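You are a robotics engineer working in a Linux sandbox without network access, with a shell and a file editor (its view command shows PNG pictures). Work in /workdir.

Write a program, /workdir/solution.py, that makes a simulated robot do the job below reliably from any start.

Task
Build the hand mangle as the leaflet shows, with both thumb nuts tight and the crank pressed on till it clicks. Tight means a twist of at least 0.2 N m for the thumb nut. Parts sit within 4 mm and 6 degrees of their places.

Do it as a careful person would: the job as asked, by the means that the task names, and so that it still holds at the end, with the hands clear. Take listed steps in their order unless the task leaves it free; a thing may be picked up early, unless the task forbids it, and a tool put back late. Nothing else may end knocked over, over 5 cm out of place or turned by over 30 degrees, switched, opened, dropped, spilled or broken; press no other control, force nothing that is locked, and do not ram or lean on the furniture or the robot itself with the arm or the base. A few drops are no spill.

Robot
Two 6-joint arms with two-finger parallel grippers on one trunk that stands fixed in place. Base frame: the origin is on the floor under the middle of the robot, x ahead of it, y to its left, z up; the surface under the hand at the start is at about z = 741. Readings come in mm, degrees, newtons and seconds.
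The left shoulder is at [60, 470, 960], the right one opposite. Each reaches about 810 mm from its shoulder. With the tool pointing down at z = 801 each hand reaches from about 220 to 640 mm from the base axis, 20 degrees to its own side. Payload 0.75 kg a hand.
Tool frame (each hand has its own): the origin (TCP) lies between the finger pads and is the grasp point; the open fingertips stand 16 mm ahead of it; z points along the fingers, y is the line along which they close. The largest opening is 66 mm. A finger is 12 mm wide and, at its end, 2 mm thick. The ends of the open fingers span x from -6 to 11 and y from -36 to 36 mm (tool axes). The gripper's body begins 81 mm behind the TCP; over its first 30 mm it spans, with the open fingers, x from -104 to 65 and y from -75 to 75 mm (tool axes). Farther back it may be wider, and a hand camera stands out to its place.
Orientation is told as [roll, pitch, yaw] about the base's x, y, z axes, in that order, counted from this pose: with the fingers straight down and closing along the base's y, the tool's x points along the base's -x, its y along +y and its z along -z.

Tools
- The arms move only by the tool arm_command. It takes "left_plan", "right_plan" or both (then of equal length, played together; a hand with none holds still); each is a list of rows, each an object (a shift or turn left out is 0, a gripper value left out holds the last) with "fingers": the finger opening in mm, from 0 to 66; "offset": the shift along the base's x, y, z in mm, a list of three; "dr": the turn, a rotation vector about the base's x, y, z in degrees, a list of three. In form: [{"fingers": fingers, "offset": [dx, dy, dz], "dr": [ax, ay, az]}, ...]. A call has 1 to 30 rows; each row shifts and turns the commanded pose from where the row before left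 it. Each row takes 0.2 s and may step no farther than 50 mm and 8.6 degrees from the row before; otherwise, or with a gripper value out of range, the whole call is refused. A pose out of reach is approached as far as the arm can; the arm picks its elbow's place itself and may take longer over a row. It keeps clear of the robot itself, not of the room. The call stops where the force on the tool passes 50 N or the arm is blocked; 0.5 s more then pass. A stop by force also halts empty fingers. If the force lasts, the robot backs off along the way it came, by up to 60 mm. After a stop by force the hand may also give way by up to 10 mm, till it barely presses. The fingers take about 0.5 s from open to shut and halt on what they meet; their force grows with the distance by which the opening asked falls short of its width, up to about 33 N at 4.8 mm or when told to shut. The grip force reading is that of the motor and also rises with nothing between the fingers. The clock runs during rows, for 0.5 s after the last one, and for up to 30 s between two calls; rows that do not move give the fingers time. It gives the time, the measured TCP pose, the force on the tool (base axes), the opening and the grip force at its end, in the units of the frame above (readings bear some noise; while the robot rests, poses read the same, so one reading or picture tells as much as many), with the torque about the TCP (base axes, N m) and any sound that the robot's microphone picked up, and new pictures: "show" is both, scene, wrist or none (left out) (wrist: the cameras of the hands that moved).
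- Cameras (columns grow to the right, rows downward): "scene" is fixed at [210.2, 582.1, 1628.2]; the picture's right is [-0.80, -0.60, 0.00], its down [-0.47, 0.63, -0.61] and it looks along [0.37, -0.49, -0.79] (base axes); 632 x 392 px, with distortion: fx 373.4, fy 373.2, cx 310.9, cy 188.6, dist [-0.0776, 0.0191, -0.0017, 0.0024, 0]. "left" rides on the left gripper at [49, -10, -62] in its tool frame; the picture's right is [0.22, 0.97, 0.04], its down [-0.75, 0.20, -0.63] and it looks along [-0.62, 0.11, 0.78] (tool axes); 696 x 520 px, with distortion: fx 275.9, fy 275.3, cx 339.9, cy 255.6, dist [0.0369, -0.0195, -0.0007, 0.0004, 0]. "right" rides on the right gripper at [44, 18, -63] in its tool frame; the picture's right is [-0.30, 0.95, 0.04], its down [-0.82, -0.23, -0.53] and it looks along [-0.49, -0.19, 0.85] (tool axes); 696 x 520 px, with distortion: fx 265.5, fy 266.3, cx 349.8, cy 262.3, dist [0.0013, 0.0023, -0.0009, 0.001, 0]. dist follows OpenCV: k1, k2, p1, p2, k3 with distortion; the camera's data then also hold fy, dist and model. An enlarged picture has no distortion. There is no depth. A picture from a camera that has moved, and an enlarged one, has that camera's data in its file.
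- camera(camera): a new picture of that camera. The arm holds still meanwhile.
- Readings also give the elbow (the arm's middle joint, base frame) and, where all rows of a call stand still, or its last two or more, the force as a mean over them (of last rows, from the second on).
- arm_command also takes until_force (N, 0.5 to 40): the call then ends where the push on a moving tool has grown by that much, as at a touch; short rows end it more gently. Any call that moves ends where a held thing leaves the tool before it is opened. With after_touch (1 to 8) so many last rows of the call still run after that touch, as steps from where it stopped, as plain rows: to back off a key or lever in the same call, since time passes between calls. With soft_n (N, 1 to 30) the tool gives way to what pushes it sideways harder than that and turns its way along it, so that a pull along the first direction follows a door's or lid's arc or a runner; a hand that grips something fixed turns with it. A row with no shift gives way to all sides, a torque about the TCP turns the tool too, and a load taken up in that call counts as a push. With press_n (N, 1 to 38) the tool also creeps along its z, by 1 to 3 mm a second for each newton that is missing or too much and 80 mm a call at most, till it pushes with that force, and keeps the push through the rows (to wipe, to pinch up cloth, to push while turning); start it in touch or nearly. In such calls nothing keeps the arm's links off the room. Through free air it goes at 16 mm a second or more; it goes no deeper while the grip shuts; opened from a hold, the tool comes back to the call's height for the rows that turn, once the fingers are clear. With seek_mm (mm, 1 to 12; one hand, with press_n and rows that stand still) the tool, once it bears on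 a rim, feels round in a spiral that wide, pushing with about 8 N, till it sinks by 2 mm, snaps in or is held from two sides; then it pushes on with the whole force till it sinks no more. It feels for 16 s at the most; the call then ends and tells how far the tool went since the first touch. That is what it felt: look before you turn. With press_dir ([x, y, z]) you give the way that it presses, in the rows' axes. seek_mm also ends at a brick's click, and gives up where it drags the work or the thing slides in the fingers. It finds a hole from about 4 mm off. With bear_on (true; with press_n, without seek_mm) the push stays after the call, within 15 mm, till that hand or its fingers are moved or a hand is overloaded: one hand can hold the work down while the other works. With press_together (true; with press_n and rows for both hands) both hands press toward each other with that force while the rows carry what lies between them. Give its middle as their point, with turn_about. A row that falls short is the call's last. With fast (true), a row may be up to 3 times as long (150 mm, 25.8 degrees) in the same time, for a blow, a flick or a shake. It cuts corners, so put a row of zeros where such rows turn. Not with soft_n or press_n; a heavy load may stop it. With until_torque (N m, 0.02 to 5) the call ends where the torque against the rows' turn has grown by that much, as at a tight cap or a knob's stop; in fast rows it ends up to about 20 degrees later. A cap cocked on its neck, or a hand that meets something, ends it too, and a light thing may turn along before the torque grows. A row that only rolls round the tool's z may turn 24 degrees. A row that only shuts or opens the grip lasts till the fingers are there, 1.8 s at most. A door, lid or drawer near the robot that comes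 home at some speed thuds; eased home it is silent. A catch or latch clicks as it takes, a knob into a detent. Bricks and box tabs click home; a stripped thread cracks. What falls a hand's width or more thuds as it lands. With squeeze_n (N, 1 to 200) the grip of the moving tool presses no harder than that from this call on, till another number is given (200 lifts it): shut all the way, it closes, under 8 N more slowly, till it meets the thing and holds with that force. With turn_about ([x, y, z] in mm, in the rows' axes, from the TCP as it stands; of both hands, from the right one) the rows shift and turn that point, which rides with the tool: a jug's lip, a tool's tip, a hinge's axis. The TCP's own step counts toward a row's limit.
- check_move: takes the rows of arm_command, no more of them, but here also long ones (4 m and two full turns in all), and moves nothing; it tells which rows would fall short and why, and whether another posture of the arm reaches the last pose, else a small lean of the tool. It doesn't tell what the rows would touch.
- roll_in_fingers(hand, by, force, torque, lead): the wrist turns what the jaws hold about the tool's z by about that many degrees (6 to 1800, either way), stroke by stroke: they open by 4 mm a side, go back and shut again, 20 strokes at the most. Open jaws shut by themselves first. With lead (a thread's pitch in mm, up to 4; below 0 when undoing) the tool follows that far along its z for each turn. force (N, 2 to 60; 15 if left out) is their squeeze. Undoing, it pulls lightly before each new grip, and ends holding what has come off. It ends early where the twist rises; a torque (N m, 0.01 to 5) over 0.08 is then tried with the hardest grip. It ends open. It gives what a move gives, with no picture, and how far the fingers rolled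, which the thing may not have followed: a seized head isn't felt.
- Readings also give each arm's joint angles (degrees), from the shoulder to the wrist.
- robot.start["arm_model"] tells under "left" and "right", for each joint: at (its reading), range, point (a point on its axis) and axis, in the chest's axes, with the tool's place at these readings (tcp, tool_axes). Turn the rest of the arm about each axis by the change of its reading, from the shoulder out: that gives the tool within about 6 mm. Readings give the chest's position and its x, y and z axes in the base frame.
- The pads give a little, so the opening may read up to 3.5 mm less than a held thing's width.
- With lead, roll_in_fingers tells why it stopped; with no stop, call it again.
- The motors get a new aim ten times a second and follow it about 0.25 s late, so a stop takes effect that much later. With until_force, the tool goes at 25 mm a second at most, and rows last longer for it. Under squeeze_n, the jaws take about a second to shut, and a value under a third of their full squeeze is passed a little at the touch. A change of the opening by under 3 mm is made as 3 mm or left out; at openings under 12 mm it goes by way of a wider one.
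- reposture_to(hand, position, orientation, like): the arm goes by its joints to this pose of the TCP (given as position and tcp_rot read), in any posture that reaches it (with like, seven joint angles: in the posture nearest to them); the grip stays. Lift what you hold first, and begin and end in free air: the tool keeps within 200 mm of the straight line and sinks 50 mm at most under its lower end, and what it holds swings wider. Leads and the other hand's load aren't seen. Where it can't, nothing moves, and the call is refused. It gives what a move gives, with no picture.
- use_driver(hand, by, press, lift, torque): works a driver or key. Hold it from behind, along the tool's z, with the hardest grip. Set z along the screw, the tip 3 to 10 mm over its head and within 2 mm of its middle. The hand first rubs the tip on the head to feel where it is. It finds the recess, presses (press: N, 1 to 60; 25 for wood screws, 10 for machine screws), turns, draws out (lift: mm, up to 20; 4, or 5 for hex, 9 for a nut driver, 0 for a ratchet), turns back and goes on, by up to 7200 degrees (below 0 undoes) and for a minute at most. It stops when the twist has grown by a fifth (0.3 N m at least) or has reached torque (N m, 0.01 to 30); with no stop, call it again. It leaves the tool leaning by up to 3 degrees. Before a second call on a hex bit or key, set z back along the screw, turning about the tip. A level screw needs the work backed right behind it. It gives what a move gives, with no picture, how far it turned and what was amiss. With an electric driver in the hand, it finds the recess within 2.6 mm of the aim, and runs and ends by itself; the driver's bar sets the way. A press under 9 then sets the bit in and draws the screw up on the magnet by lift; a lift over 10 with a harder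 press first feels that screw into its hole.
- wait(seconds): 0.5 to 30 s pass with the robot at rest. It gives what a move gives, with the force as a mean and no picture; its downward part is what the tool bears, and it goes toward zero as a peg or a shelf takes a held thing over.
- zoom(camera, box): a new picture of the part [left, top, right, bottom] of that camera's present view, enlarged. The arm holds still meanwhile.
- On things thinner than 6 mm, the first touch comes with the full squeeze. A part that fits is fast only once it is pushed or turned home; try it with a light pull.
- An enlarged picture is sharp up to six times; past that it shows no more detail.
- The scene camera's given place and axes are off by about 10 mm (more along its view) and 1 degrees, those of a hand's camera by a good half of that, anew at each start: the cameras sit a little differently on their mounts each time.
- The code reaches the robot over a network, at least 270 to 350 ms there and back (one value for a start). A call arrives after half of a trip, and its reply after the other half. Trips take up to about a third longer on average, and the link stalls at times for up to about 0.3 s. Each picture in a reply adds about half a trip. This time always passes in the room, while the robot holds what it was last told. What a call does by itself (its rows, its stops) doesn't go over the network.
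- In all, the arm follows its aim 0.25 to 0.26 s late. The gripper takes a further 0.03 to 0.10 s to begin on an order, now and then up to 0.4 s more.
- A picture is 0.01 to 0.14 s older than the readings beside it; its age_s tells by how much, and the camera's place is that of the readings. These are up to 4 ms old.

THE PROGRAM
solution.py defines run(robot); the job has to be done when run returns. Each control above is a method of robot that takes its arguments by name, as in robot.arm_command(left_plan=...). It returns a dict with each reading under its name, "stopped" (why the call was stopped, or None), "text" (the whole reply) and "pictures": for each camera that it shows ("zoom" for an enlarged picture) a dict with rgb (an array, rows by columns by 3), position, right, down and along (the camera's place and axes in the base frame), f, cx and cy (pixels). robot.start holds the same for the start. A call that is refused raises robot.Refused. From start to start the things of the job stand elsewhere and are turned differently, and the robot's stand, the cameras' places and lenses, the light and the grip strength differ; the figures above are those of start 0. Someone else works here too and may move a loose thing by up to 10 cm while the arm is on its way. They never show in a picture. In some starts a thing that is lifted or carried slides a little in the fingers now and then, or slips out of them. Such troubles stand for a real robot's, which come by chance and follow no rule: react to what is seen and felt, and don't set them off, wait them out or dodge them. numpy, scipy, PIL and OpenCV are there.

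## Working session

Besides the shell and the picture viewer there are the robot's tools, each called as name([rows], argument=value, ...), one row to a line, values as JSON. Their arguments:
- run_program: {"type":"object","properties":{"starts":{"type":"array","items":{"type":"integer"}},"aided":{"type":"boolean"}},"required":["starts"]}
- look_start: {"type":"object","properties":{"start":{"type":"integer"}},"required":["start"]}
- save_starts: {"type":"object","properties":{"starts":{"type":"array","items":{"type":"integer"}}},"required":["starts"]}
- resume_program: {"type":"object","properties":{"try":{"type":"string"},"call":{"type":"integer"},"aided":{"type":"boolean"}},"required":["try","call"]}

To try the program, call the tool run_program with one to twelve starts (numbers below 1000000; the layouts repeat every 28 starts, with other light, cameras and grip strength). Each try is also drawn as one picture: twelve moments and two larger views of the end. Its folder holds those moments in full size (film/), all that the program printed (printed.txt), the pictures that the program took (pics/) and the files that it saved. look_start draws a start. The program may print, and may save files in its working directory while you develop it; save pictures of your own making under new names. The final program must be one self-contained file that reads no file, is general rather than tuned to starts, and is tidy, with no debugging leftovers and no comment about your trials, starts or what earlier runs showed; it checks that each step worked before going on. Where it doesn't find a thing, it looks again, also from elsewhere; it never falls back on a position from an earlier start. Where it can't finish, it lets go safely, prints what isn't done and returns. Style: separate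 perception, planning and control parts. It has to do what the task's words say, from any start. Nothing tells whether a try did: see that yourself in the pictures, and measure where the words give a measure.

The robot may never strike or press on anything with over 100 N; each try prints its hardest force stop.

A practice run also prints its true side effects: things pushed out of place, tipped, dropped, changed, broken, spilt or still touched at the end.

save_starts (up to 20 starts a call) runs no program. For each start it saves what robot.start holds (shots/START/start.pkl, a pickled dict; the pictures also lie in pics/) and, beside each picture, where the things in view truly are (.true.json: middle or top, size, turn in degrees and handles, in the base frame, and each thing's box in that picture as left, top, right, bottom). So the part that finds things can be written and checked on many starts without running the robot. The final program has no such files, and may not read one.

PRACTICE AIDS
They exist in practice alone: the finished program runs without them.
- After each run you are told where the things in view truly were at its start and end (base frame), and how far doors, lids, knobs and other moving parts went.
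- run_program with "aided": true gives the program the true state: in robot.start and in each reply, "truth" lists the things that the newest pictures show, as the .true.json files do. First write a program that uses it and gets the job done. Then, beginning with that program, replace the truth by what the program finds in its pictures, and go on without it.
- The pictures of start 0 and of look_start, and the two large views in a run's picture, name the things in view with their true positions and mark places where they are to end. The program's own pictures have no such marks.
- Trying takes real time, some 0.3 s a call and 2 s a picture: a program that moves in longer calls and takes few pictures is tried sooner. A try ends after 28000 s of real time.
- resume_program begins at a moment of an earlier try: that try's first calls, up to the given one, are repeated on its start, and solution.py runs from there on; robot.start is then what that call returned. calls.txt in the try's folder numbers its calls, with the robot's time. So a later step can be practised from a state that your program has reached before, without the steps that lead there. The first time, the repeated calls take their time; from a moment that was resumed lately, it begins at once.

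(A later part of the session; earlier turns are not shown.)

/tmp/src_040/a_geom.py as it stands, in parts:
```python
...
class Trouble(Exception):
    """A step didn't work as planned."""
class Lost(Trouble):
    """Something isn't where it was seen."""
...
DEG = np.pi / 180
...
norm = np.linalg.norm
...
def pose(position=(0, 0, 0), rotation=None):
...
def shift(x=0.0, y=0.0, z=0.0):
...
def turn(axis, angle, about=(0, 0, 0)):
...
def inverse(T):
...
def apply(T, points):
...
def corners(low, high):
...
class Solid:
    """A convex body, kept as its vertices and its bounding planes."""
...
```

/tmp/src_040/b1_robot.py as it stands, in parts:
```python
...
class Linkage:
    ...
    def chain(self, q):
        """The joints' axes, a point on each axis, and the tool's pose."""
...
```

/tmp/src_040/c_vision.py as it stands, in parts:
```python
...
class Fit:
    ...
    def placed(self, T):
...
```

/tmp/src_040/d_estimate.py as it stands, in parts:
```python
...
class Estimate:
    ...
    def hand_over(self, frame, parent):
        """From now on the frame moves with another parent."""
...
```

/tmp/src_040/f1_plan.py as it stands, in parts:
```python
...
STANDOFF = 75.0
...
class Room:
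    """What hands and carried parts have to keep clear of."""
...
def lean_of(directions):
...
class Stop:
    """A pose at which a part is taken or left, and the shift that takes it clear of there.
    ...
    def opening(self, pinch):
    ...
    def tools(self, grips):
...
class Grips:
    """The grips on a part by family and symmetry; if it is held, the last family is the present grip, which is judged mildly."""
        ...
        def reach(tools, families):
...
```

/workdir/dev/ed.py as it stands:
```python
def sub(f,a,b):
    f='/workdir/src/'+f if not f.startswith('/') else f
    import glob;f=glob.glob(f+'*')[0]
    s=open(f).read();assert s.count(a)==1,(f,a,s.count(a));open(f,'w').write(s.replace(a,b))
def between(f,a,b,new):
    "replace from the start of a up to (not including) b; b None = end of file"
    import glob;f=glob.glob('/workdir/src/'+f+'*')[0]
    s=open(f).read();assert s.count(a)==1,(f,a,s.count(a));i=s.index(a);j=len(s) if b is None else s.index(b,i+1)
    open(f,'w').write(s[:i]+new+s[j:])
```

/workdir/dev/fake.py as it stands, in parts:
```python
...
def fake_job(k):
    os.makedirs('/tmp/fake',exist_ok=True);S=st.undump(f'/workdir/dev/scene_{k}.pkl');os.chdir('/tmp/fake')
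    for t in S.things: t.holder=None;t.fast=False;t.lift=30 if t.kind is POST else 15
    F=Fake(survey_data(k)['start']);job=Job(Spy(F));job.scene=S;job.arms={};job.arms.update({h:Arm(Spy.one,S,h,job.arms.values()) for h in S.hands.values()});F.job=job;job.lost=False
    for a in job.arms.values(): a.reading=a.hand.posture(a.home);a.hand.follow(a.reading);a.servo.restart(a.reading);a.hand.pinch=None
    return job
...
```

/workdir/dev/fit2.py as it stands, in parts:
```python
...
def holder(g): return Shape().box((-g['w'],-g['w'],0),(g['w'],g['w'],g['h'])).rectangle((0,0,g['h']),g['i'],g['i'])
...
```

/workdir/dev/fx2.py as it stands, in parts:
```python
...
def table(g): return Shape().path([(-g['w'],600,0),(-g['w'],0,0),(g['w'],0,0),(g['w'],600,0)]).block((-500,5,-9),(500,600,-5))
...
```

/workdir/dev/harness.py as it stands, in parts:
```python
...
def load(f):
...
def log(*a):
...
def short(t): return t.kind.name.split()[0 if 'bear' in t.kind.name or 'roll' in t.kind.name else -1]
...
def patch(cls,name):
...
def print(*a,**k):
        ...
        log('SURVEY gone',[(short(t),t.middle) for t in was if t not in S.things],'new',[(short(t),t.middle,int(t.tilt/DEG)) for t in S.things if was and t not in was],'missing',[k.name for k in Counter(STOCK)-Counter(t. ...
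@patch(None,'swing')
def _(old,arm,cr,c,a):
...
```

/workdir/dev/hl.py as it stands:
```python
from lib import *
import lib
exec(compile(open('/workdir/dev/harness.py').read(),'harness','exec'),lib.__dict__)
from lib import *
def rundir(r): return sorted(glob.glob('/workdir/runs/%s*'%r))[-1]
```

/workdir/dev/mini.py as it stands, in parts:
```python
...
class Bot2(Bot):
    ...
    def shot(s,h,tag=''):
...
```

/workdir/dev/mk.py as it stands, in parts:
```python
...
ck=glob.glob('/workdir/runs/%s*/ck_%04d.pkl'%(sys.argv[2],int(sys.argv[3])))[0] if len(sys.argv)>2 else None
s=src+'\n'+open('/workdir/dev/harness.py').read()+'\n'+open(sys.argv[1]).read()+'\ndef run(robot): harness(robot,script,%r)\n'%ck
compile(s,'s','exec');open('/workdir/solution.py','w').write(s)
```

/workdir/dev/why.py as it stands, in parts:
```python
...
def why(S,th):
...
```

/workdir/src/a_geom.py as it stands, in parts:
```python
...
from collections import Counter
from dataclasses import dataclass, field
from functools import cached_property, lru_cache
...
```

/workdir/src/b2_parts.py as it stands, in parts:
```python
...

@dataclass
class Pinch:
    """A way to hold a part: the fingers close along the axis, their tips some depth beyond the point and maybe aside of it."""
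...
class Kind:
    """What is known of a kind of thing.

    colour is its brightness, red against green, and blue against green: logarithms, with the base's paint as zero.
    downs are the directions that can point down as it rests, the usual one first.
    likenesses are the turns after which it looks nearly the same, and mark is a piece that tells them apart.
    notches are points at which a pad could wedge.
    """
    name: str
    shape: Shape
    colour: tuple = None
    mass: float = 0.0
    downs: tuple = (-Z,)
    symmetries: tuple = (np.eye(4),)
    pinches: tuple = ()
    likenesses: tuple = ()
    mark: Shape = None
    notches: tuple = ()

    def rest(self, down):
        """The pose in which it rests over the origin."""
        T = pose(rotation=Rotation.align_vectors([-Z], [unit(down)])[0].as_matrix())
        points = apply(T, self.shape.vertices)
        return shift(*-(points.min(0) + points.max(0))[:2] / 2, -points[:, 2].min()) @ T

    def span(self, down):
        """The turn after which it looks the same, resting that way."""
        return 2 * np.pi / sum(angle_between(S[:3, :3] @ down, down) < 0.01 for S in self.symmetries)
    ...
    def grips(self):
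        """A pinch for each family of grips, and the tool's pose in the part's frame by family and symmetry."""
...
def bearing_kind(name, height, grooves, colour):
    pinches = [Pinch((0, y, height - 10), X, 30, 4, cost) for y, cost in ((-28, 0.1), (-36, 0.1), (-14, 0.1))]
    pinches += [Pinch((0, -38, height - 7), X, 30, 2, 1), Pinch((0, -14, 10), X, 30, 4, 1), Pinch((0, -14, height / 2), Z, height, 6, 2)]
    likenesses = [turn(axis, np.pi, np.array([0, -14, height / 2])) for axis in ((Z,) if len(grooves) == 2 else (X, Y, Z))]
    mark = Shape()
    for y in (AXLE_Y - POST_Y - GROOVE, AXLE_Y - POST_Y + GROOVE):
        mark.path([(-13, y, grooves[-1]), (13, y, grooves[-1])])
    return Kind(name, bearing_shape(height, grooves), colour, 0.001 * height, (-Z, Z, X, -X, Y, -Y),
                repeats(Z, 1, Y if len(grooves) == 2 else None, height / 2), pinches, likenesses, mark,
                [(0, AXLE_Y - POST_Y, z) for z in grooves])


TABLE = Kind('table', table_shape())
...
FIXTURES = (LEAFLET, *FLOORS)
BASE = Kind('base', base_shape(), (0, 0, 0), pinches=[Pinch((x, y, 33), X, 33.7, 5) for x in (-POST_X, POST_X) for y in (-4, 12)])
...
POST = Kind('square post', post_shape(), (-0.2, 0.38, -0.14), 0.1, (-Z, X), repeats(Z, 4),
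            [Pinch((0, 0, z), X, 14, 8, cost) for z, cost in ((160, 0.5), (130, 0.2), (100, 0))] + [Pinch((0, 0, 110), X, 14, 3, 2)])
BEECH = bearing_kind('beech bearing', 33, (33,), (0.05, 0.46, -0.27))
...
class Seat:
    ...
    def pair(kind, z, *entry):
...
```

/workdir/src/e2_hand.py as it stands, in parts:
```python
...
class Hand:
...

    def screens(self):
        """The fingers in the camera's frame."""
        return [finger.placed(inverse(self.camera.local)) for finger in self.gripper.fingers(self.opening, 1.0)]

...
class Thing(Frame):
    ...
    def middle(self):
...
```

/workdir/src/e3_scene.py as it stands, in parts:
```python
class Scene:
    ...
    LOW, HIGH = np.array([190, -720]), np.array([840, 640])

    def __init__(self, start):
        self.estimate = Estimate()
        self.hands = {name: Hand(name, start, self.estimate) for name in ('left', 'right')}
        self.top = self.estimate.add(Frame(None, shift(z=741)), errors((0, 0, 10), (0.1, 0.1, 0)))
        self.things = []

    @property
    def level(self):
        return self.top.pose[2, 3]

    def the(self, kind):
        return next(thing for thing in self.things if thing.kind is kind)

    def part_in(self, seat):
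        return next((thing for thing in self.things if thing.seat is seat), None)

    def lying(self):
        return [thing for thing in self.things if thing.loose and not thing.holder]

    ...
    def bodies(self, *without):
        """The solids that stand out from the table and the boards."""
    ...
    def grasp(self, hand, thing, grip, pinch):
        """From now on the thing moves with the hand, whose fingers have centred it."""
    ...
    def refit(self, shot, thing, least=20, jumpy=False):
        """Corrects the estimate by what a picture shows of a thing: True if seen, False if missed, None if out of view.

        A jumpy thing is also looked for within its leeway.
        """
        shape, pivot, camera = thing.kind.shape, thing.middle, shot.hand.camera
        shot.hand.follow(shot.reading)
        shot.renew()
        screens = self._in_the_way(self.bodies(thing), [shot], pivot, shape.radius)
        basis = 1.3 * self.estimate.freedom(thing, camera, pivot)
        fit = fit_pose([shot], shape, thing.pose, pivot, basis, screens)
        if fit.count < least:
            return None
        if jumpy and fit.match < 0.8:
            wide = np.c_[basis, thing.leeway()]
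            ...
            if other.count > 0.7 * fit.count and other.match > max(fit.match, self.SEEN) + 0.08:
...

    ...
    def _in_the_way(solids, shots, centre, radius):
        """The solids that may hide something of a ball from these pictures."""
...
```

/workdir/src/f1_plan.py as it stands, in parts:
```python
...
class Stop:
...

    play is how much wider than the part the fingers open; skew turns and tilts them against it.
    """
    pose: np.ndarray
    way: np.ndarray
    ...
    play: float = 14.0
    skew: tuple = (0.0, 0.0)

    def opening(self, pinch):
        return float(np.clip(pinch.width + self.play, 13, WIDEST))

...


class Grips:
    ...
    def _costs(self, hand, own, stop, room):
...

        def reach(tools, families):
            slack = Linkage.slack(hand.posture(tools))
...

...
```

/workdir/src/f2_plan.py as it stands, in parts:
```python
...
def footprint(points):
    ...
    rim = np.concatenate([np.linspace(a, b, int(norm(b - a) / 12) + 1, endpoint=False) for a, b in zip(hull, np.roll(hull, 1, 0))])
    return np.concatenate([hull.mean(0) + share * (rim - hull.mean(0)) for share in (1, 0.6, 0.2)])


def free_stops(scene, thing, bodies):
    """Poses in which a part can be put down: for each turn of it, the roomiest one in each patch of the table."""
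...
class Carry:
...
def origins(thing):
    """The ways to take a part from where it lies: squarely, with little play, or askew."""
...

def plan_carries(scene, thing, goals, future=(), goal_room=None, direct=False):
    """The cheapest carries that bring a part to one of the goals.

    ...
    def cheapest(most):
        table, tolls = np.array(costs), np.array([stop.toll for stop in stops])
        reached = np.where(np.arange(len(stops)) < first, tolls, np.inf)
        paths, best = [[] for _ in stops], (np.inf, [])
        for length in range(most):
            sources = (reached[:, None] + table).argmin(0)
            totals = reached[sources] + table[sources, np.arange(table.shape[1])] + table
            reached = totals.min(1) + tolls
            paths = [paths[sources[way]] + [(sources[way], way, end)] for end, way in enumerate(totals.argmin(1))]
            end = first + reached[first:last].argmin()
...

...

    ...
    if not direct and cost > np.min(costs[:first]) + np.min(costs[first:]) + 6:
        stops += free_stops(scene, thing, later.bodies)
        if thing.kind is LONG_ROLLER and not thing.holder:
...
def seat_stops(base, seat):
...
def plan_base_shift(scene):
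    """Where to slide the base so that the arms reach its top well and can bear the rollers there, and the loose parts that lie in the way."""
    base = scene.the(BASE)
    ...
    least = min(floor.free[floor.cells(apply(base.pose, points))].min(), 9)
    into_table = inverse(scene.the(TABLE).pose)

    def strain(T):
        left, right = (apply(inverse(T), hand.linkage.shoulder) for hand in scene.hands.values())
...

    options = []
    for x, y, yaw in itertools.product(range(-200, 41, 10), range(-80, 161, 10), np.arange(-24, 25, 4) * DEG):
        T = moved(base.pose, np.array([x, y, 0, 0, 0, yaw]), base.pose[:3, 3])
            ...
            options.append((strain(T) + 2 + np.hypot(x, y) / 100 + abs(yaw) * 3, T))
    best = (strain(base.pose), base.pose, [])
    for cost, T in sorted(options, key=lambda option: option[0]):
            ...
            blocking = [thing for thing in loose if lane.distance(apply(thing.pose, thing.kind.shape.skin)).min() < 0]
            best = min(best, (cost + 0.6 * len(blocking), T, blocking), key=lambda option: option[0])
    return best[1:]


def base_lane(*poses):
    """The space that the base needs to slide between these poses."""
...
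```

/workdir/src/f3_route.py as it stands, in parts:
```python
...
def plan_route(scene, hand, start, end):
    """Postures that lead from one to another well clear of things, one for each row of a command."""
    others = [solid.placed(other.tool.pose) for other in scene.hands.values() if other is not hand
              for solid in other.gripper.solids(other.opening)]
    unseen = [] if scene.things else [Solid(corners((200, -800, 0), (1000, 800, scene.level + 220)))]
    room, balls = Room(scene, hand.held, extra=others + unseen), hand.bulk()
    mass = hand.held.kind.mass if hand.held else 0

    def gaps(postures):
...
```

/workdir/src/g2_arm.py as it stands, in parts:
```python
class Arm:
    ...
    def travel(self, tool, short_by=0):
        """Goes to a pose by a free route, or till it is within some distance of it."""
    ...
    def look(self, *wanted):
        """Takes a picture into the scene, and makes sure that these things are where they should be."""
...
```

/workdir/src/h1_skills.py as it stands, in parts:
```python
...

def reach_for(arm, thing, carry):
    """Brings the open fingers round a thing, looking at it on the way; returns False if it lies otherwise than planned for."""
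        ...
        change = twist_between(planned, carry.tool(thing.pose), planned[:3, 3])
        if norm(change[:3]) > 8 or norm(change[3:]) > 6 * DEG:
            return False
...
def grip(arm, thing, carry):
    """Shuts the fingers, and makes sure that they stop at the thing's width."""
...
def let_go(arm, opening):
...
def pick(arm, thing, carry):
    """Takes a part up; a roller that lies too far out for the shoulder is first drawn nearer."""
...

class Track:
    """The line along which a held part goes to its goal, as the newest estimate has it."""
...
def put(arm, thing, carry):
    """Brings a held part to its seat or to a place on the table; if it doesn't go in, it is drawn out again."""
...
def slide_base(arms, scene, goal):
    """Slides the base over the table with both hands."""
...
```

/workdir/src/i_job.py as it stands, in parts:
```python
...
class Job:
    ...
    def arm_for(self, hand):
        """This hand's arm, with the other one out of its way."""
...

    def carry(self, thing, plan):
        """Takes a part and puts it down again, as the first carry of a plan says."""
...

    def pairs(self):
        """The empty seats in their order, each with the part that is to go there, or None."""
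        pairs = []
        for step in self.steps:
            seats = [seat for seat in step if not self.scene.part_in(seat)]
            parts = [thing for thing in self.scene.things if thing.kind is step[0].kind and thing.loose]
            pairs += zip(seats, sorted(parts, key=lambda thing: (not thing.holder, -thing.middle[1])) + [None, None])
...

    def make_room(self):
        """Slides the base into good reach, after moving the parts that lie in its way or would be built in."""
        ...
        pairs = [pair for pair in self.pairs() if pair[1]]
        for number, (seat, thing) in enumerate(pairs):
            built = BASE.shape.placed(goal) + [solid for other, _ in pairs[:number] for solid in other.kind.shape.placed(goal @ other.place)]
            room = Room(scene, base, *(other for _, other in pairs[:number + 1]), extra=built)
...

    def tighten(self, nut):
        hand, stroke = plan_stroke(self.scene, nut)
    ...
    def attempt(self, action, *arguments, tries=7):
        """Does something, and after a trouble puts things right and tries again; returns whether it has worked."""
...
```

```bash
cd /workdir/dev; python - <<'E'
from ed import *
sub('f2','''def plan_carries(''','''class Access:
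    """The cheapest way to take a part in some room: its cost, and the balls that the hand sweeps."""

    def __init__(self, scene, thing, room):
        grips, self.cost, self.balls = Grips(scene, thing), np.inf, np.zeros((1, 4))
        for stop in origins(thing):
            costs = grips.costs(stop, room) + stop.toll if stop.toll < self.cost else self.cost
            if np.min(costs) < self.cost:
                hand, family, symmetry = np.unravel_index(costs.argmin(), (2, *grips.poses.shape[:2]))
                tool, balls = stop.tools(grips.poses[family])[symmetry], grips.hands[hand].gripper.balls(stop.opening(grips.pinches[family]))
                self.balls = np.concatenate([np.c_[apply(tool, balls[:, :3] - back * Z), balls[:, 3]] for back in (0, STANDOFF / 2, STANDOFF)])
                self.cost = costs.min()

    def barred_by(self, solids):
        return Room.gaps(self.balls[None, :, :3], self.balls[:, 3], solids)[0] < 8


def plan_carries(''')
sub('f2','''    into_table = inverse(scene.the(TABLE).pose)
''','''    into_table = inverse(scene.the(TABLE).pose)
    walled_in = [Access(scene, thing, room) for thing in loose if Access(scene, thing, Room(scene, *loose)).cost > 10]
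''')
sub('f2','''    options = []
    for x, y, yaw in''','''    def hindrance(T):
        return 8 * sum(access.barred_by(BASE.shape.placed(T)) for access in walled_in)

    options = []
    for x, y, yaw in''')
sub('f2','best = (strain(base.pose), base.pose, [])','best = (strain(base.pose) + hindrance(base.pose), base.pose, [])')
sub('f2','(cost + 0.6 * len(blocking), T','(cost + hindrance(T) + 0.6 * len(blocking), T')
sub('f2','so that the arms reach its top well and can bear the rollers there, and the loose parts that lie in the way.','so that the arms reach its top and what lies behind it, and the loose parts that lie in its way.')
between('i_job','    def carry(','    def pairs(','''    def carry(self, thing, *demands):
        """Takes a part and puts it down again, as the first carry of its plan says; returns False if there is no plan."""
        for _ in range(5):
            carries = plan_carries(self.scene, thing, *demands)
            if not carries:
                break
            if thing.holder:
                put(self.arm_for(thing.holder), thing, carries[0])
                return True
            pick(self.arm_for(carries[0].hand), thing, carries[0])
        if carries or thing.holder:
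            raise Trouble(f'no hand gets a useful hold of the {thing.kind.name}')
        return False

''')
between('i_job','    def make_room(','    def tighten(','''    def lay_out(self, site, blocking=(), lanes=()):
        """Moves the blocking parts out of some lanes, and those that the mangle would wall in if it were built on this site."""
        scene, pairs = self.scene, [pair for pair in self.pairs() if pair[1]]
        for number, (seat, thing) in enumerate(pairs):
            before = itertools.takewhile(lambda other: other is not seat, itertools.chain(*self.steps))
            built = BASE.shape.placed(site) + [solid for other in before for solid in other.kind.shape.placed(site @ other.place)]
            bare = Room(scene, *(other for other in scene.things if other.kind not in FIXTURES), extra=built)
            later = Access(scene, thing, bare).cost
            if thing in blocking or (later > 4 and later > Access(scene, thing, Room(scene, thing)).cost + 3):
                self.carry(thing, seat_stops(site, seat), [*built, *lanes], bare)

    def make_room(self):
        """Slides the base into good reach."""
        base = self.scene.the(BASE)
        site, blocking = plan_base_shift(self.scene)
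        if not np.allclose(site, base.pose, atol=5):
            self.lay_out(site, blocking, [base_lane(base.pose, site)])
            slide_base(list(self.arms.values()), self.scene, site)

    def clear_way(self, thing):
        """Moves the parts that keep the hands from a thing."""
        scene = self.scene
        access = Access(scene, thing, Room(scene, *scene.lying()))
        blocking = [other for other in scene.lying() if other is not thing and access.barred_by(other.solids)]
        if not blocking:
            raise Lost(f'no hand can bring the {thing.kind.name} to its place')
        self.lay_out(scene.the(BASE).pose, blocking, [Solid(np.r_[access.balls[:, :3], corners(thing.middle - 50, thing.middle + 50)])])

    def fill(self, seat):
        for _ in range(7):
            if self.scene.part_in(seat):
                return
            thing = dict(self.pairs())[seat]
            if thing is None:
                raise Lost(f"the {seat.kind.name} isn't to be seen")
            if not self.carry(thing, seat_stops(self.scene.the(BASE).pose, seat)):
                self.clear_way(thing)
        raise Trouble(f"the {seat.kind.name} doesn't get nearer to its place")

''')
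sub('i_job',"        for number, (seat, thing) in enumerate(pairs):\n            before","        for seat, thing in pairs:\n            before")
sub('i_job','''        for step in self.steps:
            if not all(''','''        for step in self.steps:
            self.attempt(lambda: self.lay_out(self.scene.the(BASE).pose), tries=2)
            if not all(''')
E
(python fake.py 0 1 5 > /tmp/a.txt 2>&1 &  sed 's#/tmp/fake#/tmp/fake2#g' fake.py > fake2.py; python fake2.py 6 13 15 2 > /tmp/b.txt 2>&1; wait); cat /tmp/a.txt /tmp/b.txt
```

```text
0 calls 705 time 1014 cpu 91 picks 26 ['SLIDE [522.3 -17.4 -92. ] [ 432.3   22.6 -100. ]'] []
   no hand can bring the square post to its place ['fill', 'clear_way'] [ 674. -230.  742.] 
   no hand can bring the red bearing to its place ['fill', 'clear_way'] [ 618. -200.  742.] 
1 calls 659 time 988 cpu 175 picks 24 ['SLIDE [ 595.6   32.3 -111.2] [465.6  32.3 -99.2]'] []
5 calls 755 time 1098 cpu 131 picks 29 ['SLIDE [521.7  29.6 -91.6] [441.7  49.6 -95.6]'] []
6 calls 684 time 1001 cpu 99 picks 25 ['SLIDE [ 518.6    9.1 -100. ] [438.6  29.1 -96. ]'] []
13 calls 728 time 1080 cpu 116 picks 27 ['SLIDE [561.7  49.5 -96.4] [461.7  59.5 -96.4]'] []
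15 calls 697 time 1029 cpu 119 picks 25 ['SLIDE [516.6 -32.8 -67.9] [406.6 -42.8 -71.9]'] []
2 calls 675 time 972 cpu 77 picks 25 ['SLIDE [543.1 -39.9 -98.3] [423.1   0.1 -94.3]'] []
```

```bash
cd /workdir/dev; python - <<'E'
from why import *
for n in('post','red'):
    job=load('/tmp/fake/fail_1_%s.pkl'%n);S=job.scene;seat,th=job.pairs()[0]
    print(why(S,th),th.pose[:3,:3].round(2).tolist(),seat.place[:3,3])
    G=Grips(S,th);room=Room(S,th)
    c=G.costs(seat_stops(S.the(BASE).pose,seat)[0],room).min(1).reshape(2,-1);print(' seat',c.min(1),np.isfinite(c).sum(1))
    for i,o in enumerate(origins(th)):
        c=G.costs(o,room).min(1).reshape(2,-1)
        if np.isfinite(c).any(): print(' ',i,np.array(o.skew)/DEG,[(h,G.pinches[f].point,int(lean_of((th.pose@G.poses[f,0])[:3,2])/DEG)) for h,f in zip(*np.nonzero(np.isfinite(c)))][:6])
E
grep -h "^PICK" /tmp/fake/log0.txt | cut -c1-150
```

```text
post [ 675. -230.  839.] reach 0.4/0 bare 0.4/0 room 0.5/0 [[1.0, 0.09, 0.0], [-0.09, 1.0, 0.0], [-0.0, -0.0, 1.0]] [-117.    33.5   12. ]
 seat [0.2 inf] [85  0]
  0 [0. 0.] [(np.int64(1), (0, 0, 160), 90), (np.int64(1), (0, 0, 160), 82), (np.int64(1), (0, 0, 160), 75), (np.int64(1), (0, 0, 160), 67), (np.int64(1), (0, 0, 160), 60), (np.int64(1), (0, 0, 160), 52)]
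  1 [0. 0.] [(np.int64(1), (0, 0, 160), 90), (np.int64(1), (0, 0, 160), 82), (np.int64(1), (0, 0, 160), 75), (np.int64(1), (0, 0, 160), 67), (np.int64(1), (0, 0, 160), 60), (np.int64(1), (0, 0, 160), 52)]
  2 [  0. -12.] [(np.int64(1), (0, 0, 160), 82), (np.int64(1), (0, 0, 160), 75), (np.int64(1), (0, 0, 160), 67), (np.int64(1), (0, 0, 160), 60), (np.int64(1), (0, 0, 160), 52), (np.int64(1), (0, 0, 160), 45)]
  3 [ 0. 12.] [(np.int64(1), (0, 0, 160), 90), (np.int64(1), (0, 0, 160), 82), (np.int64(1), (0, 0, 160), 75), (np.int64(1), (0, 0, 160), 67), (np.int64(1), (0, 0, 160), 60), (np.int64(1), (0, 0, 160), 52)]
  4 [  0. -22.] [(np.int64(1), (0, 0, 160), 67), (np.int64(1), (0, 0, 160), 60), (np.int64(1), (0, 0, 160), 45), (np.int64(1), (0, 0, 160), 37), (np.int64(1), (0, 0, 160), 14), (np.int64(1), (0, 0, 160), 22)]
  5 [ 0. 22.] [(np.int64(1), (0, 0, 160), 90), (np.int64(1), (0, 0, 160), 82), (np.int64(1), (0, 0, 160), 75), (np.int64(1), (0, 0, 160), 67), (np.int64(1), (0, 0, 160), 60), (np.int64(1), (0, 0, 160), 52)]
  6 [-20.   0.] [(np.int64(1), (0, 0, 160), 90), (np.int64(1), (0, 0, 160), 82), (np.int64(1), (0, 0, 160), 75), (np.int64(1), (0, 0, 160), 67), (np.int64(1), (0, 0, 160), 60), (np.int64(1), (0, 0, 160), 52)]
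  7 [-20. -12.] [(np.int64(1), (0, 0, 160), 90), (np.int64(1), (0, 0, 160), 82), (np.int64(1), (0, 0, 160), 75), (np.int64(1), (0, 0, 160), 67), (np.int64(1), (0, 0, 160), 60), (np.int64(1), (0, 0, 160), 52)]
  8 [-20.  12.] [(np.int64(1), (0, 0, 160), 90), (np.int64(1), (0, 0, 160), 82), (np.int64(1), (0, 0, 160), 75), (np.int64(1), (0, 0, 160), 67), (np.int64(1), (0, 0, 160), 60), (np.int64(1), (0, 0, 160), 52)]
  9 [-20. -22.] [(np.int64(1), (0, 0, 160), 90), (np.int64(1), (0, 0, 160), 82), (np.int64(1), (0, 0, 160), 75), (np.int64(1), (0, 0, 160), 67), (np.int64(1), (0, 0, 160), 60), (np.int64(1), (0, 0, 160), 52)]
  10 [-20.  22.] [(np.int64(1), (0, 0, 160), 90), (np.int64(1), (0, 0, 160), 82), (np.int64(1), (0, 0, 160), 75), (np.int64(1), (0, 0, 160), 67), (np.int64(1), (0, 0, 160), 60), (np.int64(1), (0, 0, 160), 37)]
  11 [20.  0.] [(np.int64(1), (0, 0, 160), 45), (np.int64(1), (0, 0, 160), 37), (np.int64(1), (0, 0, 160), 30), (np.int64(1), (0, 0, 130), 67), (np.int64(1), (0, 0, 130), 67), (np.int64(1), (0, 0, 100), 67)]
  12 [ 20. -12.] [(np.int64(1), (0, 0, 160), 37), (np.int64(1), (0, 0, 160), 44), (np.int64(1), (0, 0, 160), 52), (np.int64(1), (0, 0, 160), 59), (np.int64(1), (0, 0, 160), 67), (np.int64(1), (0, 0, 160), 74)]
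  13 [20. 12.] [(np.int64(1), (0, 0, 160), 75), (np.int64(1), (0, 0, 160), 67), (np.int64(1), (0, 0, 160), 60), (np.int64(1), (0, 0, 160), 52), (np.int64(1), (0, 0, 160), 45), (np.int64(1), (0, 0, 160), 37)]
  14 [ 20. -22.] [(np.int64(1), (0, 0, 160), 37), (np.int64(1), (0, 0, 160), 44), (np.int64(1), (0, 0, 160), 52), (np.int64(1), (0, 0, 160), 59), (np.int64(1), (0, 0, 160), 67), (np.int64(1), (0, 0, 160), 74)]
  15 [20. 22.] [(np.int64(1), (0, 0, 160), 82), (np.int64(1), (0, 0, 160), 75), (np.int64(1), (0, 0, 160), 67), (np.int64(1), (0, 0, 160), 60), (np.int64(1), (0, 0, 160), 52), (np.int64(1), (0, 0, 160), 45)]
  17 [-38. -12.] [(np.int64(1), (0, 0, 160), 67), (np.int64(1), (0, 0, 160), 60), (np.int64(1), (0, 0, 160), 52), (np.int64(1), (0, 0, 160), 45), (np.int64(1), (0, 0, 160), 22), (np.int64(1), (0, 0, 160), 29)]
  18 [-38.  12.] [(np.int64(1), (0, 0, 160), 44), (np.int64(1), (0, 0, 160), 52), (np.int64(1), (0, 0, 160), 59), (np.int64(1), (0, 0, 160), 67), (np.int64(1), (0, 0, 130), 37), (np.int64(1), (0, 0, 130), 44)]
  19 [-38. -22.] [(np.int64(1), (0, 0, 160), 75), (np.int64(1), (0, 0, 160), 67), (np.int64(1), (0, 0, 160), 60), (np.int64(1), (0, 0, 160), 52), (np.int64(1), (0, 0, 160), 45), (np.int64(1), (0, 0, 160), 37)]
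  20 [-38.  22.] [(np.int64(1), (0, 0, 160), 37), (np.int64(1), (0, 0, 160), 30), (np.int64(1), (0, 0, 160), 22), (np.int64(1), (0, 0, 160), 14), (np.int64(1), (0, 0, 160), 22), (np.int64(1), (0, 0, 160), 29)]
  23 [38. 12.] [(np.int64(1), (0, 0, 160), 30)]
  24 [ 38. -22.] [(np.int64(1), (0, 0, 160), 30), (np.int64(1), (0, 0, 130), 45), (np.int64(1), (0, 0, 130), 37), (np.int64(1), (0, 0, 130), 30), (np.int64(1), (0, 0, 130), 22), (np.int64(1), (0, 0, 130), 15)]
  25 [38. 22.] [(np.int64(1), (0, 0, 160), 45), (np.int64(1), (0, 0, 160), 37), (np.int64(1), (0, 0, 160), 30), (np.int64(1), (0, 0, 160), 22), (np.int64(1), (0, 0, 160), 22), (np.int64(1), (0, 0, 160), 29)]
red [ 606. -192.  764.] reach 0.2/0 bare 0.2/0 room 0.8/0 [[-0.52, 0.85, 0.01], [-0.85, -0.52, 0.0], [0.01, -0.0, 1.0]] [-117.    33.5   77.5]
 seat [0.3 inf] [96  0]
  0 [0. 0.] [(np.int64(1), (0, -28, 34), 157), (np.int64(1), (0, -28, 34), 164), (np.int64(1), (0, -36, 34), 164), (np.int64(1), (0, -36, 34), 7), (np.int64(1), (0, -36, 34), 14), (np.int64(1), (0, -14, 34), 14)]
  1 [0. 0.] [(np.int64(1), (0, -28, 34), 157), (np.int64(1), (0, -28, 34), 164), (np.int64(1), (0, -36, 34), 164), (np.int64(1), (0, -36, 34), 7), (np.int64(1), (0, -36, 34), 14), (np.int64(1), (0, -14, 34), 14)]
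  2 [  0. -12.] [(np.int64(1), (0, -28, 34), 172), (np.int64(1), (0, -28, 34), 164), (np.int64(1), (0, -28, 34), 172), (np.int64(1), (0, -28, 34), 29), (np.int64(1), (0, -36, 34), 179), (np.int64(1), (0, -36, 34), 164)]
  3 [ 0. 12.] [(np.int64(1), (0, -28, 34), 172), (np.int64(1), (0, -28, 34), 164), (np.int64(1), (0, -28, 34), 172), (np.int64(1), (0, -36, 34), 7), (np.int64(1), (0, -36, 34), 0), (np.int64(1), (0, -36, 34), 7)]
  4 [  0. -22.] [(np.int64(1), (0, -28, 34), 29), (np.int64(1), (0, -28, 34), 37), (np.int64(1), (0, -36, 34), 15), (np.int64(1), (0, -36, 34), 7), (np.int64(1), (0, -36, 34), 0), (np.int64(1), (0, -36, 34), 7)]
  5 [ 0. 22.] [(np.int64(1), (0, -36, 34), 15), (np.int64(1), (0, -36, 34), 7), (np.int64(1), (0, -36, 34), 0), (np.int64(1), (0, -36, 34), 7), (np.int64(1), (0, -36, 34), 14), (np.int64(1), (0, -36, 34), 22)]
  7 [-20. -12.] [(np.int64(1), (0, -28, 34), 172), (np.int64(1), (0, -28, 34), 172), (np.int64(1), (0, -36, 34), 179), (np.int64(1), (0, -36, 34), 172), (np.int64(1), (0, -36, 34), 15), (np.int64(1), (0, -36, 34), 7)]
  8 [-20.  12.] [(np.int64(1), (0, -28, 34), 172), (np.int64(1), (0, -36, 34), 15), (np.int64(1), (0, -36, 34), 7), (np.int64(1), (0, -36, 34), 0), (np.int64(1), (0, -36, 34), 179), (np.int64(1), (0, -14, 34), 15)]
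  9 [-20. -22.] [(np.int64(1), (0, -28, 34), 30), (np.int64(1), (0, -36, 34), 15), (np.int64(1), (0, -36, 34), 7), (np.int64(1), (0, -36, 34), 0), (np.int64(1), (0, -36, 34), 7), (np.int64(1), (0, -36, 34), 14)]
  10 [-20.  22.] [(np.int64(1), (0, -28, 34), 30), (np.int64(1), (0, -36, 34), 15), (np.int64(1), (0, -36, 34), 7), (np.int64(1), (0, -36, 34), 0), (np.int64(1), (0, -14, 34), 22), (np.int64(1), (0, -14, 34), 15)]
  11 [20.  0.] [(np.int64(1), (0, -28, 34), 29), (np.int64(1), (0, -28, 34), 149), (np.int64(1), (0, -28, 34), 157), (np.int64(1), (0, -28, 34), 164), (np.int64(1), (0, -28, 34), 172), (np.int64(1), (0, -28, 34), 29)]
  12 [ 20. -12.] [(np.int64(1), (0, -28, 34), 172), (np.int64(1), (0, -28, 34), 29), (np.int64(1), (0, -28, 34), 37), (np.int64(1), (0, -28, 34), 44), (np.int64(1), (0, -36, 34), 179), (np.int64(1), (0, -36, 34), 172)]
  13 [20. 12.] [(np.int64(1), (0, -28, 34), 29), (np.int64(1), (0, -28, 34), 37), (np.int64(1), (0, -28, 34), 157), (np.int64(1), (0, -28, 34), 172), (np.int64(1), (0, -36, 34), 0), (np.int64(1), (0, -36, 34), 7)]
  14 [ 20. -22.] [(np.int64(1), (0, -28, 34), 29), (np.int64(1), (0, -28, 34), 44), (np.int64(1), (0, -28, 34), 52), (np.int64(1), (0, -36, 34), 7), (np.int64(1), (0, -36, 34), 0), (np.int64(1), (0, -36, 34), 7)]
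  15 [20. 22.] [(np.int64(1), (0, -28, 34), 29), (np.int64(1), (0, -28, 34), 44), (np.int64(1), (0, -36, 34), 7), (np.int64(1), (0, -36, 34), 0), (np.int64(1), (0, -36, 34), 7), (np.int64(1), (0, -36, 34), 14)]
  17 [-38. -12.] [(np.int64(1), (0, -28, 34), 45), (np.int64(1), (0, -28, 34), 37), (np.int64(1), (0, -28, 34), 30), (np.int64(1), (0, -36, 34), 15), (np.int64(1), (0, -36, 34), 7), (np.int64(1), (0, -36, 34), 0)]
  18 [-38.  12.] [(np.int64(1), (0, -28, 34), 37), (np.int64(1), (0, -28, 34), 30), (np.int64(1), (0, -36, 34), 15), (np.int64(1), (0, -36, 34), 7), (np.int64(1), (0, -36, 34), 0), (np.int64(1), (0, -14, 34), 37)]
  19 [-38. -22.] [(np.int64(1), (0, -28, 34), 30), (np.int64(1), (0, -36, 34), 15), (np.int64(1), (0, -36, 34), 7), (np.int64(1), (0, -36, 34), 0), (np.int64(1), (0, -36, 34), 7), (np.int64(1), (0, -36, 34), 14)]
  20 [-38.  22.] [(np.int64(1), (0, -28, 34), 30), (np.int64(1), (0, -36, 34), 15), (np.int64(1), (0, -36, 34), 7), (np.int64(1), (0, -14, 34), 30), (np.int64(1), (0, -14, 34), 22), (np.int64(1), (0, -14, 34), 15)]
  21 [38.  0.] [(np.int64(1), (0, -28, 34), 29), (np.int64(1), (0, -28, 34), 37), (np.int64(1), (0, -28, 34), 44), (np.int64(1), (0, -28, 34), 127), (np.int64(1), (0, -28, 34), 134), (np.int64(1), (0, -28, 34), 142)]
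  22 [ 38. -12.] [(np.int64(1), (0, -28, 34), 29), (np.int64(1), (0, -28, 34), 52), (np.int64(1), (0, -28, 34), 157), (np.int64(1), (0, -28, 34), 164), (np.int64(1), (0, -36, 34), 14), (np.int64(1), (0, -36, 34), 0)]
  23 [38. 12.] [(np.int64(1), (0, -28, 34), 29), (np.int64(1), (0, -28, 34), 157), (np.int64(1), (0, -28, 34), 164), (np.int64(1), (0, -36, 34), 14), (np.int64(1), (0, -36, 34), 22), (np.int64(1), (0, -36, 34), 29)]
  24 [ 38. -22.] [(np.int64(1), (0, -28, 34), 29), (np.int64(1), (0, -36, 34), 0), (np.int64(1), (0, -36, 34), 7), (np.int64(1), (0, -36, 34), 14), (np.int64(1), (0, -36, 34), 22), (np.int64(1), (0, -36, 34), 29)]
  25 [38. 22.] [(np.int64(1), (0, -14, 34), 22), (np.int64(1), (0, -38, 37), 14)]
PICK red left pinch (0, -14, 34) skew [0. 0.] lean 22/22 from [401.  -35.4 742.7] to [398.  560.  742.5] table t0
PICK black left pinch (0, -28, 13) skew [0. 0.] lean 7/7 from [330.1  -7.3 741.9] to [482.  546.  742.5] table t23
PICK shelf left pinch (0, 0, 8) skew [0. 0.] lean 11/14 from [364.1 176.9 745.3] to [608.  518.  742.5] table t49
PICK pan left pinch (0, 0, 14) skew [0. 0.] lean 7/7 from [580.3 195.4 746. ] to [437.7  21.6 754.3] seat t120
PICK post right pinch (0, 0, 100) skew [0. 0.] lean 59/60 from [ 565.6 -247.3  747.7] to [485.6 131.9 754.4] seat t157
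PICK post right pinch (0, 0, 130) skew [0. 0.] lean 7/7 from [ 584.9 -297.2  748.5] to [444.9 -98.5 754.3] seat t196
PICK beech right pinch (0, -14, 23) skew [-38. -12.] lean 45/45 from [632.3 -54.1 742.3] to [ 300.  -126.   742.5] table t224
PICK beech left pinch (0, -38, 26) skew [0. 0.] lean 44/44 from [ 349.  -236.1  748.5] to [485.7 131.9 786.9] seat t249
PICK beech right pinch (0, -36, 23) skew [0. 0.] lean 29/29 from [ 585.2 -527.3  742.3] to [444.9 -98.5 786.8] seat t298
PICK long left pinch (0, 0, 0) skew [0. 0.] lean 7/30 from [544.1 419.9 770. ] to [437.7  21.6 819.6] seat t342
PICK red left pinch (0, -36, 34) skew [0. 0.] lean 29/29 from [398.  560.  742.5] to [485.7 131.9 819.9] seat t370
PICK red right pinch (0, -36, 34) skew [0. 0.] lean 7/7 from [ 524.3 -301.6  748.3] to [445.  -98.5 819.8] seat t415
PICK short left pinch (0, 0, 0) skew [0. 0.] lean 15/21 from [516.4 348.4 769.6] to [437.8  21.5 863.6] seat t453
PICK black left pinch (0, -38, 16) skew [0. 0.] lean 14/14 from [482.  546.  742.5] to [485.7 131.9 863.9] seat t480
PICK black right pinch (0, -38, 16) skew [0. 0.] lean 14/14 from [ 507.1 -371.9  748. ] to [445.  -98.5 863.8] seat t522
PICK spring right pinch (0, 0, 14) skew [0. 0.] lean 19/22 from [ 693.9 -368.6  741.9] to [314.  -14.  742.5] table t555
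PICK spring left pinch (0, 0, 14) skew [0. 0.] lean 14/14 from [314.  -14.  742.5] to [485.7 131.9 888.9] seat t583
PICK spring right pinch (0, 0, 14) skew [0. 0.] lean 10/7 from [ 468.2 -406.5  749.2] to [445.  -98.6 888.8] seat t621
PICK bar left pinch (25, 0, 7) skew [0. 0.] lean 22/22 from [514.8 274.3 747.6] to [465.3  16.6 914.8] seat t654
PICK washer right pinch (0, 0, 2) skew [0. 0.] lean 47/52 from [ 374.5 -341.2  757.3] to [485.7 131.9 931.9] seat t695
PICK washer right pinch (0, 0, 2) skew [0. 0.] lean 8/7 from [ 368.  -405.5  756.8] to [445.  -98.6 931.8] seat t725
PICK nut right pinch (0, 0, 12) skew [0. 0.] lean 51/52 from [ 430.5 -361.8  747.6] to [485.7 131.8 939.9] seat t757
PICK nut right pinch (0, 0, 12) skew [0. 0.] lean 14/14 from [ 266.3 -462.8  741.1] to [445.  -98.6 939.8] seat t784
PICK crank right pinch (18, 0, -28) skew [ 0. 12.] lean 15/74 from [ 627.2 -376.1  755.6] to [ 413.5 -115.8  819.6] seat t861
PICK crank right pinch (18, 0, -28) skew [0. 0.] lean 11/74 from [ 350.2 -544.5  754.7] to [ 413.5 -115.8  819.6] seat t888
PICK shelf left pinch (0, 0, 8) skew [0. 0.] lean 14/19 from [608.  518.  742.5] to [383.1  31.2 830.4] seat t984
```

```bash
cd /workdir/dev; python - <<'E'
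from ed import *
sub('a_','from dataclasses import dataclass, field','from dataclasses import dataclass, replace')
sub('b2','''    notches are points at which a pad could wedge.
''','''    notches are points at which a pad could wedge, and waist lies between the two hands as it is handed over.
''')
sub('b2','''    notches: tuple = ()
''','''    notches: tuple = ()
    waist: tuple = None
''')
sub('b2',"Pinch((0, -38, height - 7), X, 30, 2, 1), Pinch","Pinch((0, -38, height - 7), X, 30, 2, 1), Pinch((0, 7, height - 10), X, 30, 4, 2),\n                Pinch")
sub('b2',"for z in grooves])","for z in grooves], (0, -14, height - 10))")
sub('b2',"+ [Pinch((0, 0, 110), X, 14, 3, 2)])","+ [Pinch((0, 0, 110), X, 14, 3, 2)],\n            waist=(0, 0, 130))")
sub('e2','''    def screens(self):''','''    @property
    def solids(self):
        return [solid.placed(self.tool.pose) for solid in self.gripper.solids(self.opening)]

    def screens(self):''')
sub('e3','''    def part_in(''','''    def other(self, hand):
        return next(other for other in self.hands.values() if other is not hand)

    def part_in(''')
sub('e3',"screens = self._in_the_way(self.bodies(thing), [shot]","giver = thing.holder.solids if thing.holder is self.other(shot.hand) else []\n        screens = self._in_the_way(self.bodies(thing) + giver, [shot]")
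sub('f3','''    others = [solid.placed(other.tool.pose) for other in scene.hands.values() if other is not hand
              for solid in other.gripper.solids(other.opening)]
''','')
sub('f3','extra=others + unseen','extra=scene.other(hand).solids + unseen')
sub('f1','''skew turns and tilts them against it.
''','''skew turns and tilts them against it.
    With a giver, that hand holds the part in the air for the other one, and each keeps to its side of the robot's middle.
''')
sub('f1','''    skew: tuple = (0.0, 0.0)
''','''    skew: tuple = (0.0, 0.0)
    giver: Hand = None
''')
sub('f1','''        def reach(tools, families):''','''        if room and stop.giver:
            room = copy(room)
            room.bodies = [*room.bodies, Solid(corners((0, 0, 0), (1000, -hand.linkage.shoulder[1], 2000)))]

        def reach(tools, families):''')
sub('f1','for share in (1, 0.6, 0.2)]\n\n','for share in (1, 0.6, 0.2)]\n')
sub('a_','from dataclasses','from copy import copy\nfrom dataclasses')
sub('f2','''@dataclass
class Carry''','''def meeting_stops(scene, kind):
    """Poses in which a part can be handed over."""
    turns = [turn(X, pitch * DEG) @ turn(Z, yaw) for pitch in range(-45, 46, 15) for yaw in (0, np.pi) if kind.waist]
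    return [Stop(shift(*(330, 0, scene.level + 260) - apply(T, kind.waist)) @ T, Z, 7, giver=hand) for T in turns for hand in scene.hands.values()]


@dataclass
class Carry''')
sub('f2','''        reached = np.where(np.arange(len(stops)) < first''','''        gives = np.repeat([[stop.giver is hand for hand in grips.hands] for stop in stops], len(grips.pinches), 1)
        taking, leaving = np.where(gives, np.inf, table), np.where(gives[:, ::-1], np.inf, table)
        reached = np.where(np.arange(len(stops)) < first''')
sub('f2','''            sources = (reached[:, None] + table).argmin(0)
            totals = reached[sources] + table[sources, np.arange(table.shape[1])] + table
            reached = totals.min(1) + tolls
''','''            sources = (reached[:, None] + taking).argmin(0)
            totals = reached[sources] + taking[sources, np.arange(table.shape[1])] + leaving
            reached = np.where(gives.any(1) & bool(future and not length), np.inf, totals.min(1) + tolls)
''')
sub('f2',"stops += free_stops(scene, thing, later.bodies)","stops += free_stops(scene, thing, later.bodies) + meeting_stops(scene, thing.kind)")
sub('h1','''class Track:''','''def hand_over(giver, taker, thing, give, take):
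    """Passes a held part from hand to hand in the air."""
    giver.travel(give.goal @ inverse(thing.local))
    giver.look(thing)
    take = replace(take, grip=inverse(give.goal) @ take.source.pose @ take.grip, source=replace(take.source, pose=give.goal))
    if reach_for(taker, thing, take, 2.5):
        grip(taker, thing, take)
        giver.hand.held = None
        taker.scene.grasp(taker.hand, thing, take.grip, take.pinch)
        taker.servo.carry(thing.kind.mass)
        let_go(giver, give.stop.opening(give.pinch))
        taker.look(thing)


class Track:''')
sub('h1','def reach_for(arm, thing, carry):','def reach_for(arm, thing, carry, tolerance=1.0):')
sub('h1','if norm(change[:3]) > 8 or norm(change[3:]) > 6 * DEG:','if max(norm(change[:3]) / 8, norm(change[3:]) / (6 * DEG)) > tolerance:')
sub('i_job','''            if thing.holder:
                put(self.arm_for(thing.holder), thing, carries[0])
                return True
            pick(self.arm_for(carries[0].hand), thing, carries[0])
''','''            arm = self.arm_for(carries[0].hand)
            if not thing.holder:
                pick(arm, thing, carries[0])
            elif carries[0].stop.giver:
                hand_over(arm, self.arms[carries[1].hand], thing, *carries[:2])
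            else:
                put(arm, thing, carries[0])
                return True
''')
sub('i_job','''        for _ in range(5):
            carries =''','''        for _ in range(7):
            carries =''')
s=open('harness.py').read()
s=s.replace("@patch(None,'swing')","""@patch(None,'hand_over')
def _(old,a,b,t,g,k):
    log('HANDOVER',short(t),a.hand.name,g.pinch.point,k.pinch.point);old(a,b,t,g,k)
@patch(None,'swing')""")
open('harness.py','w').write(s)
E
(python fake.py 1 3 > /tmp/a.txt 2>&1 &  sed 's#/tmp/fake#/tmp/fake2#g' fake.py > fake2.py; python fake2.py 13 8 18 > /tmp/b.txt 2>&1; wait); cat /tmp/a.txt /tmp/b.txt; grep HANDOVER /tmp/fake*/log*[0-9].txt
```

```text
1 calls 754 time 1144 cpu 195 picks 27 ['SLIDE [ 595.6   32.3 -111.2] [465.6  32.3 -99.2]'] []
3 calls 660 time 961 cpu 83 picks 24 ['SLIDE [544.4 -63.2 -91.3] [414.4 -13.2 -91.3]'] []
13 calls 724 time 1078 cpu 121 picks 26 ['SLIDE [561.7  49.5 -96.4] [461.7  59.5 -96.4]'] []
8 calls 690 time 983 cpu 117 picks 26 ['SLIDE [ 484.9 -147.4 -108. ] [ 364.9  -87.4 -100. ]'] []
18 calls 681 time 1004 cpu 141 picks 25 ['SLIDE [468.1  59.4 -85.5] [428.1  49.4 -93.5]'] []
/tmp/fake/log1.txt:HANDOVER post right (0, 0, 100) (0, 0, 160)
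/tmp/fake/log1.txt:HANDOVER red right (0, 7, 34) (0, -36, 34)
/tmp/fake2/log13.txt:HANDOVER post right (0, 0, 160) (0, 0, 100)
```

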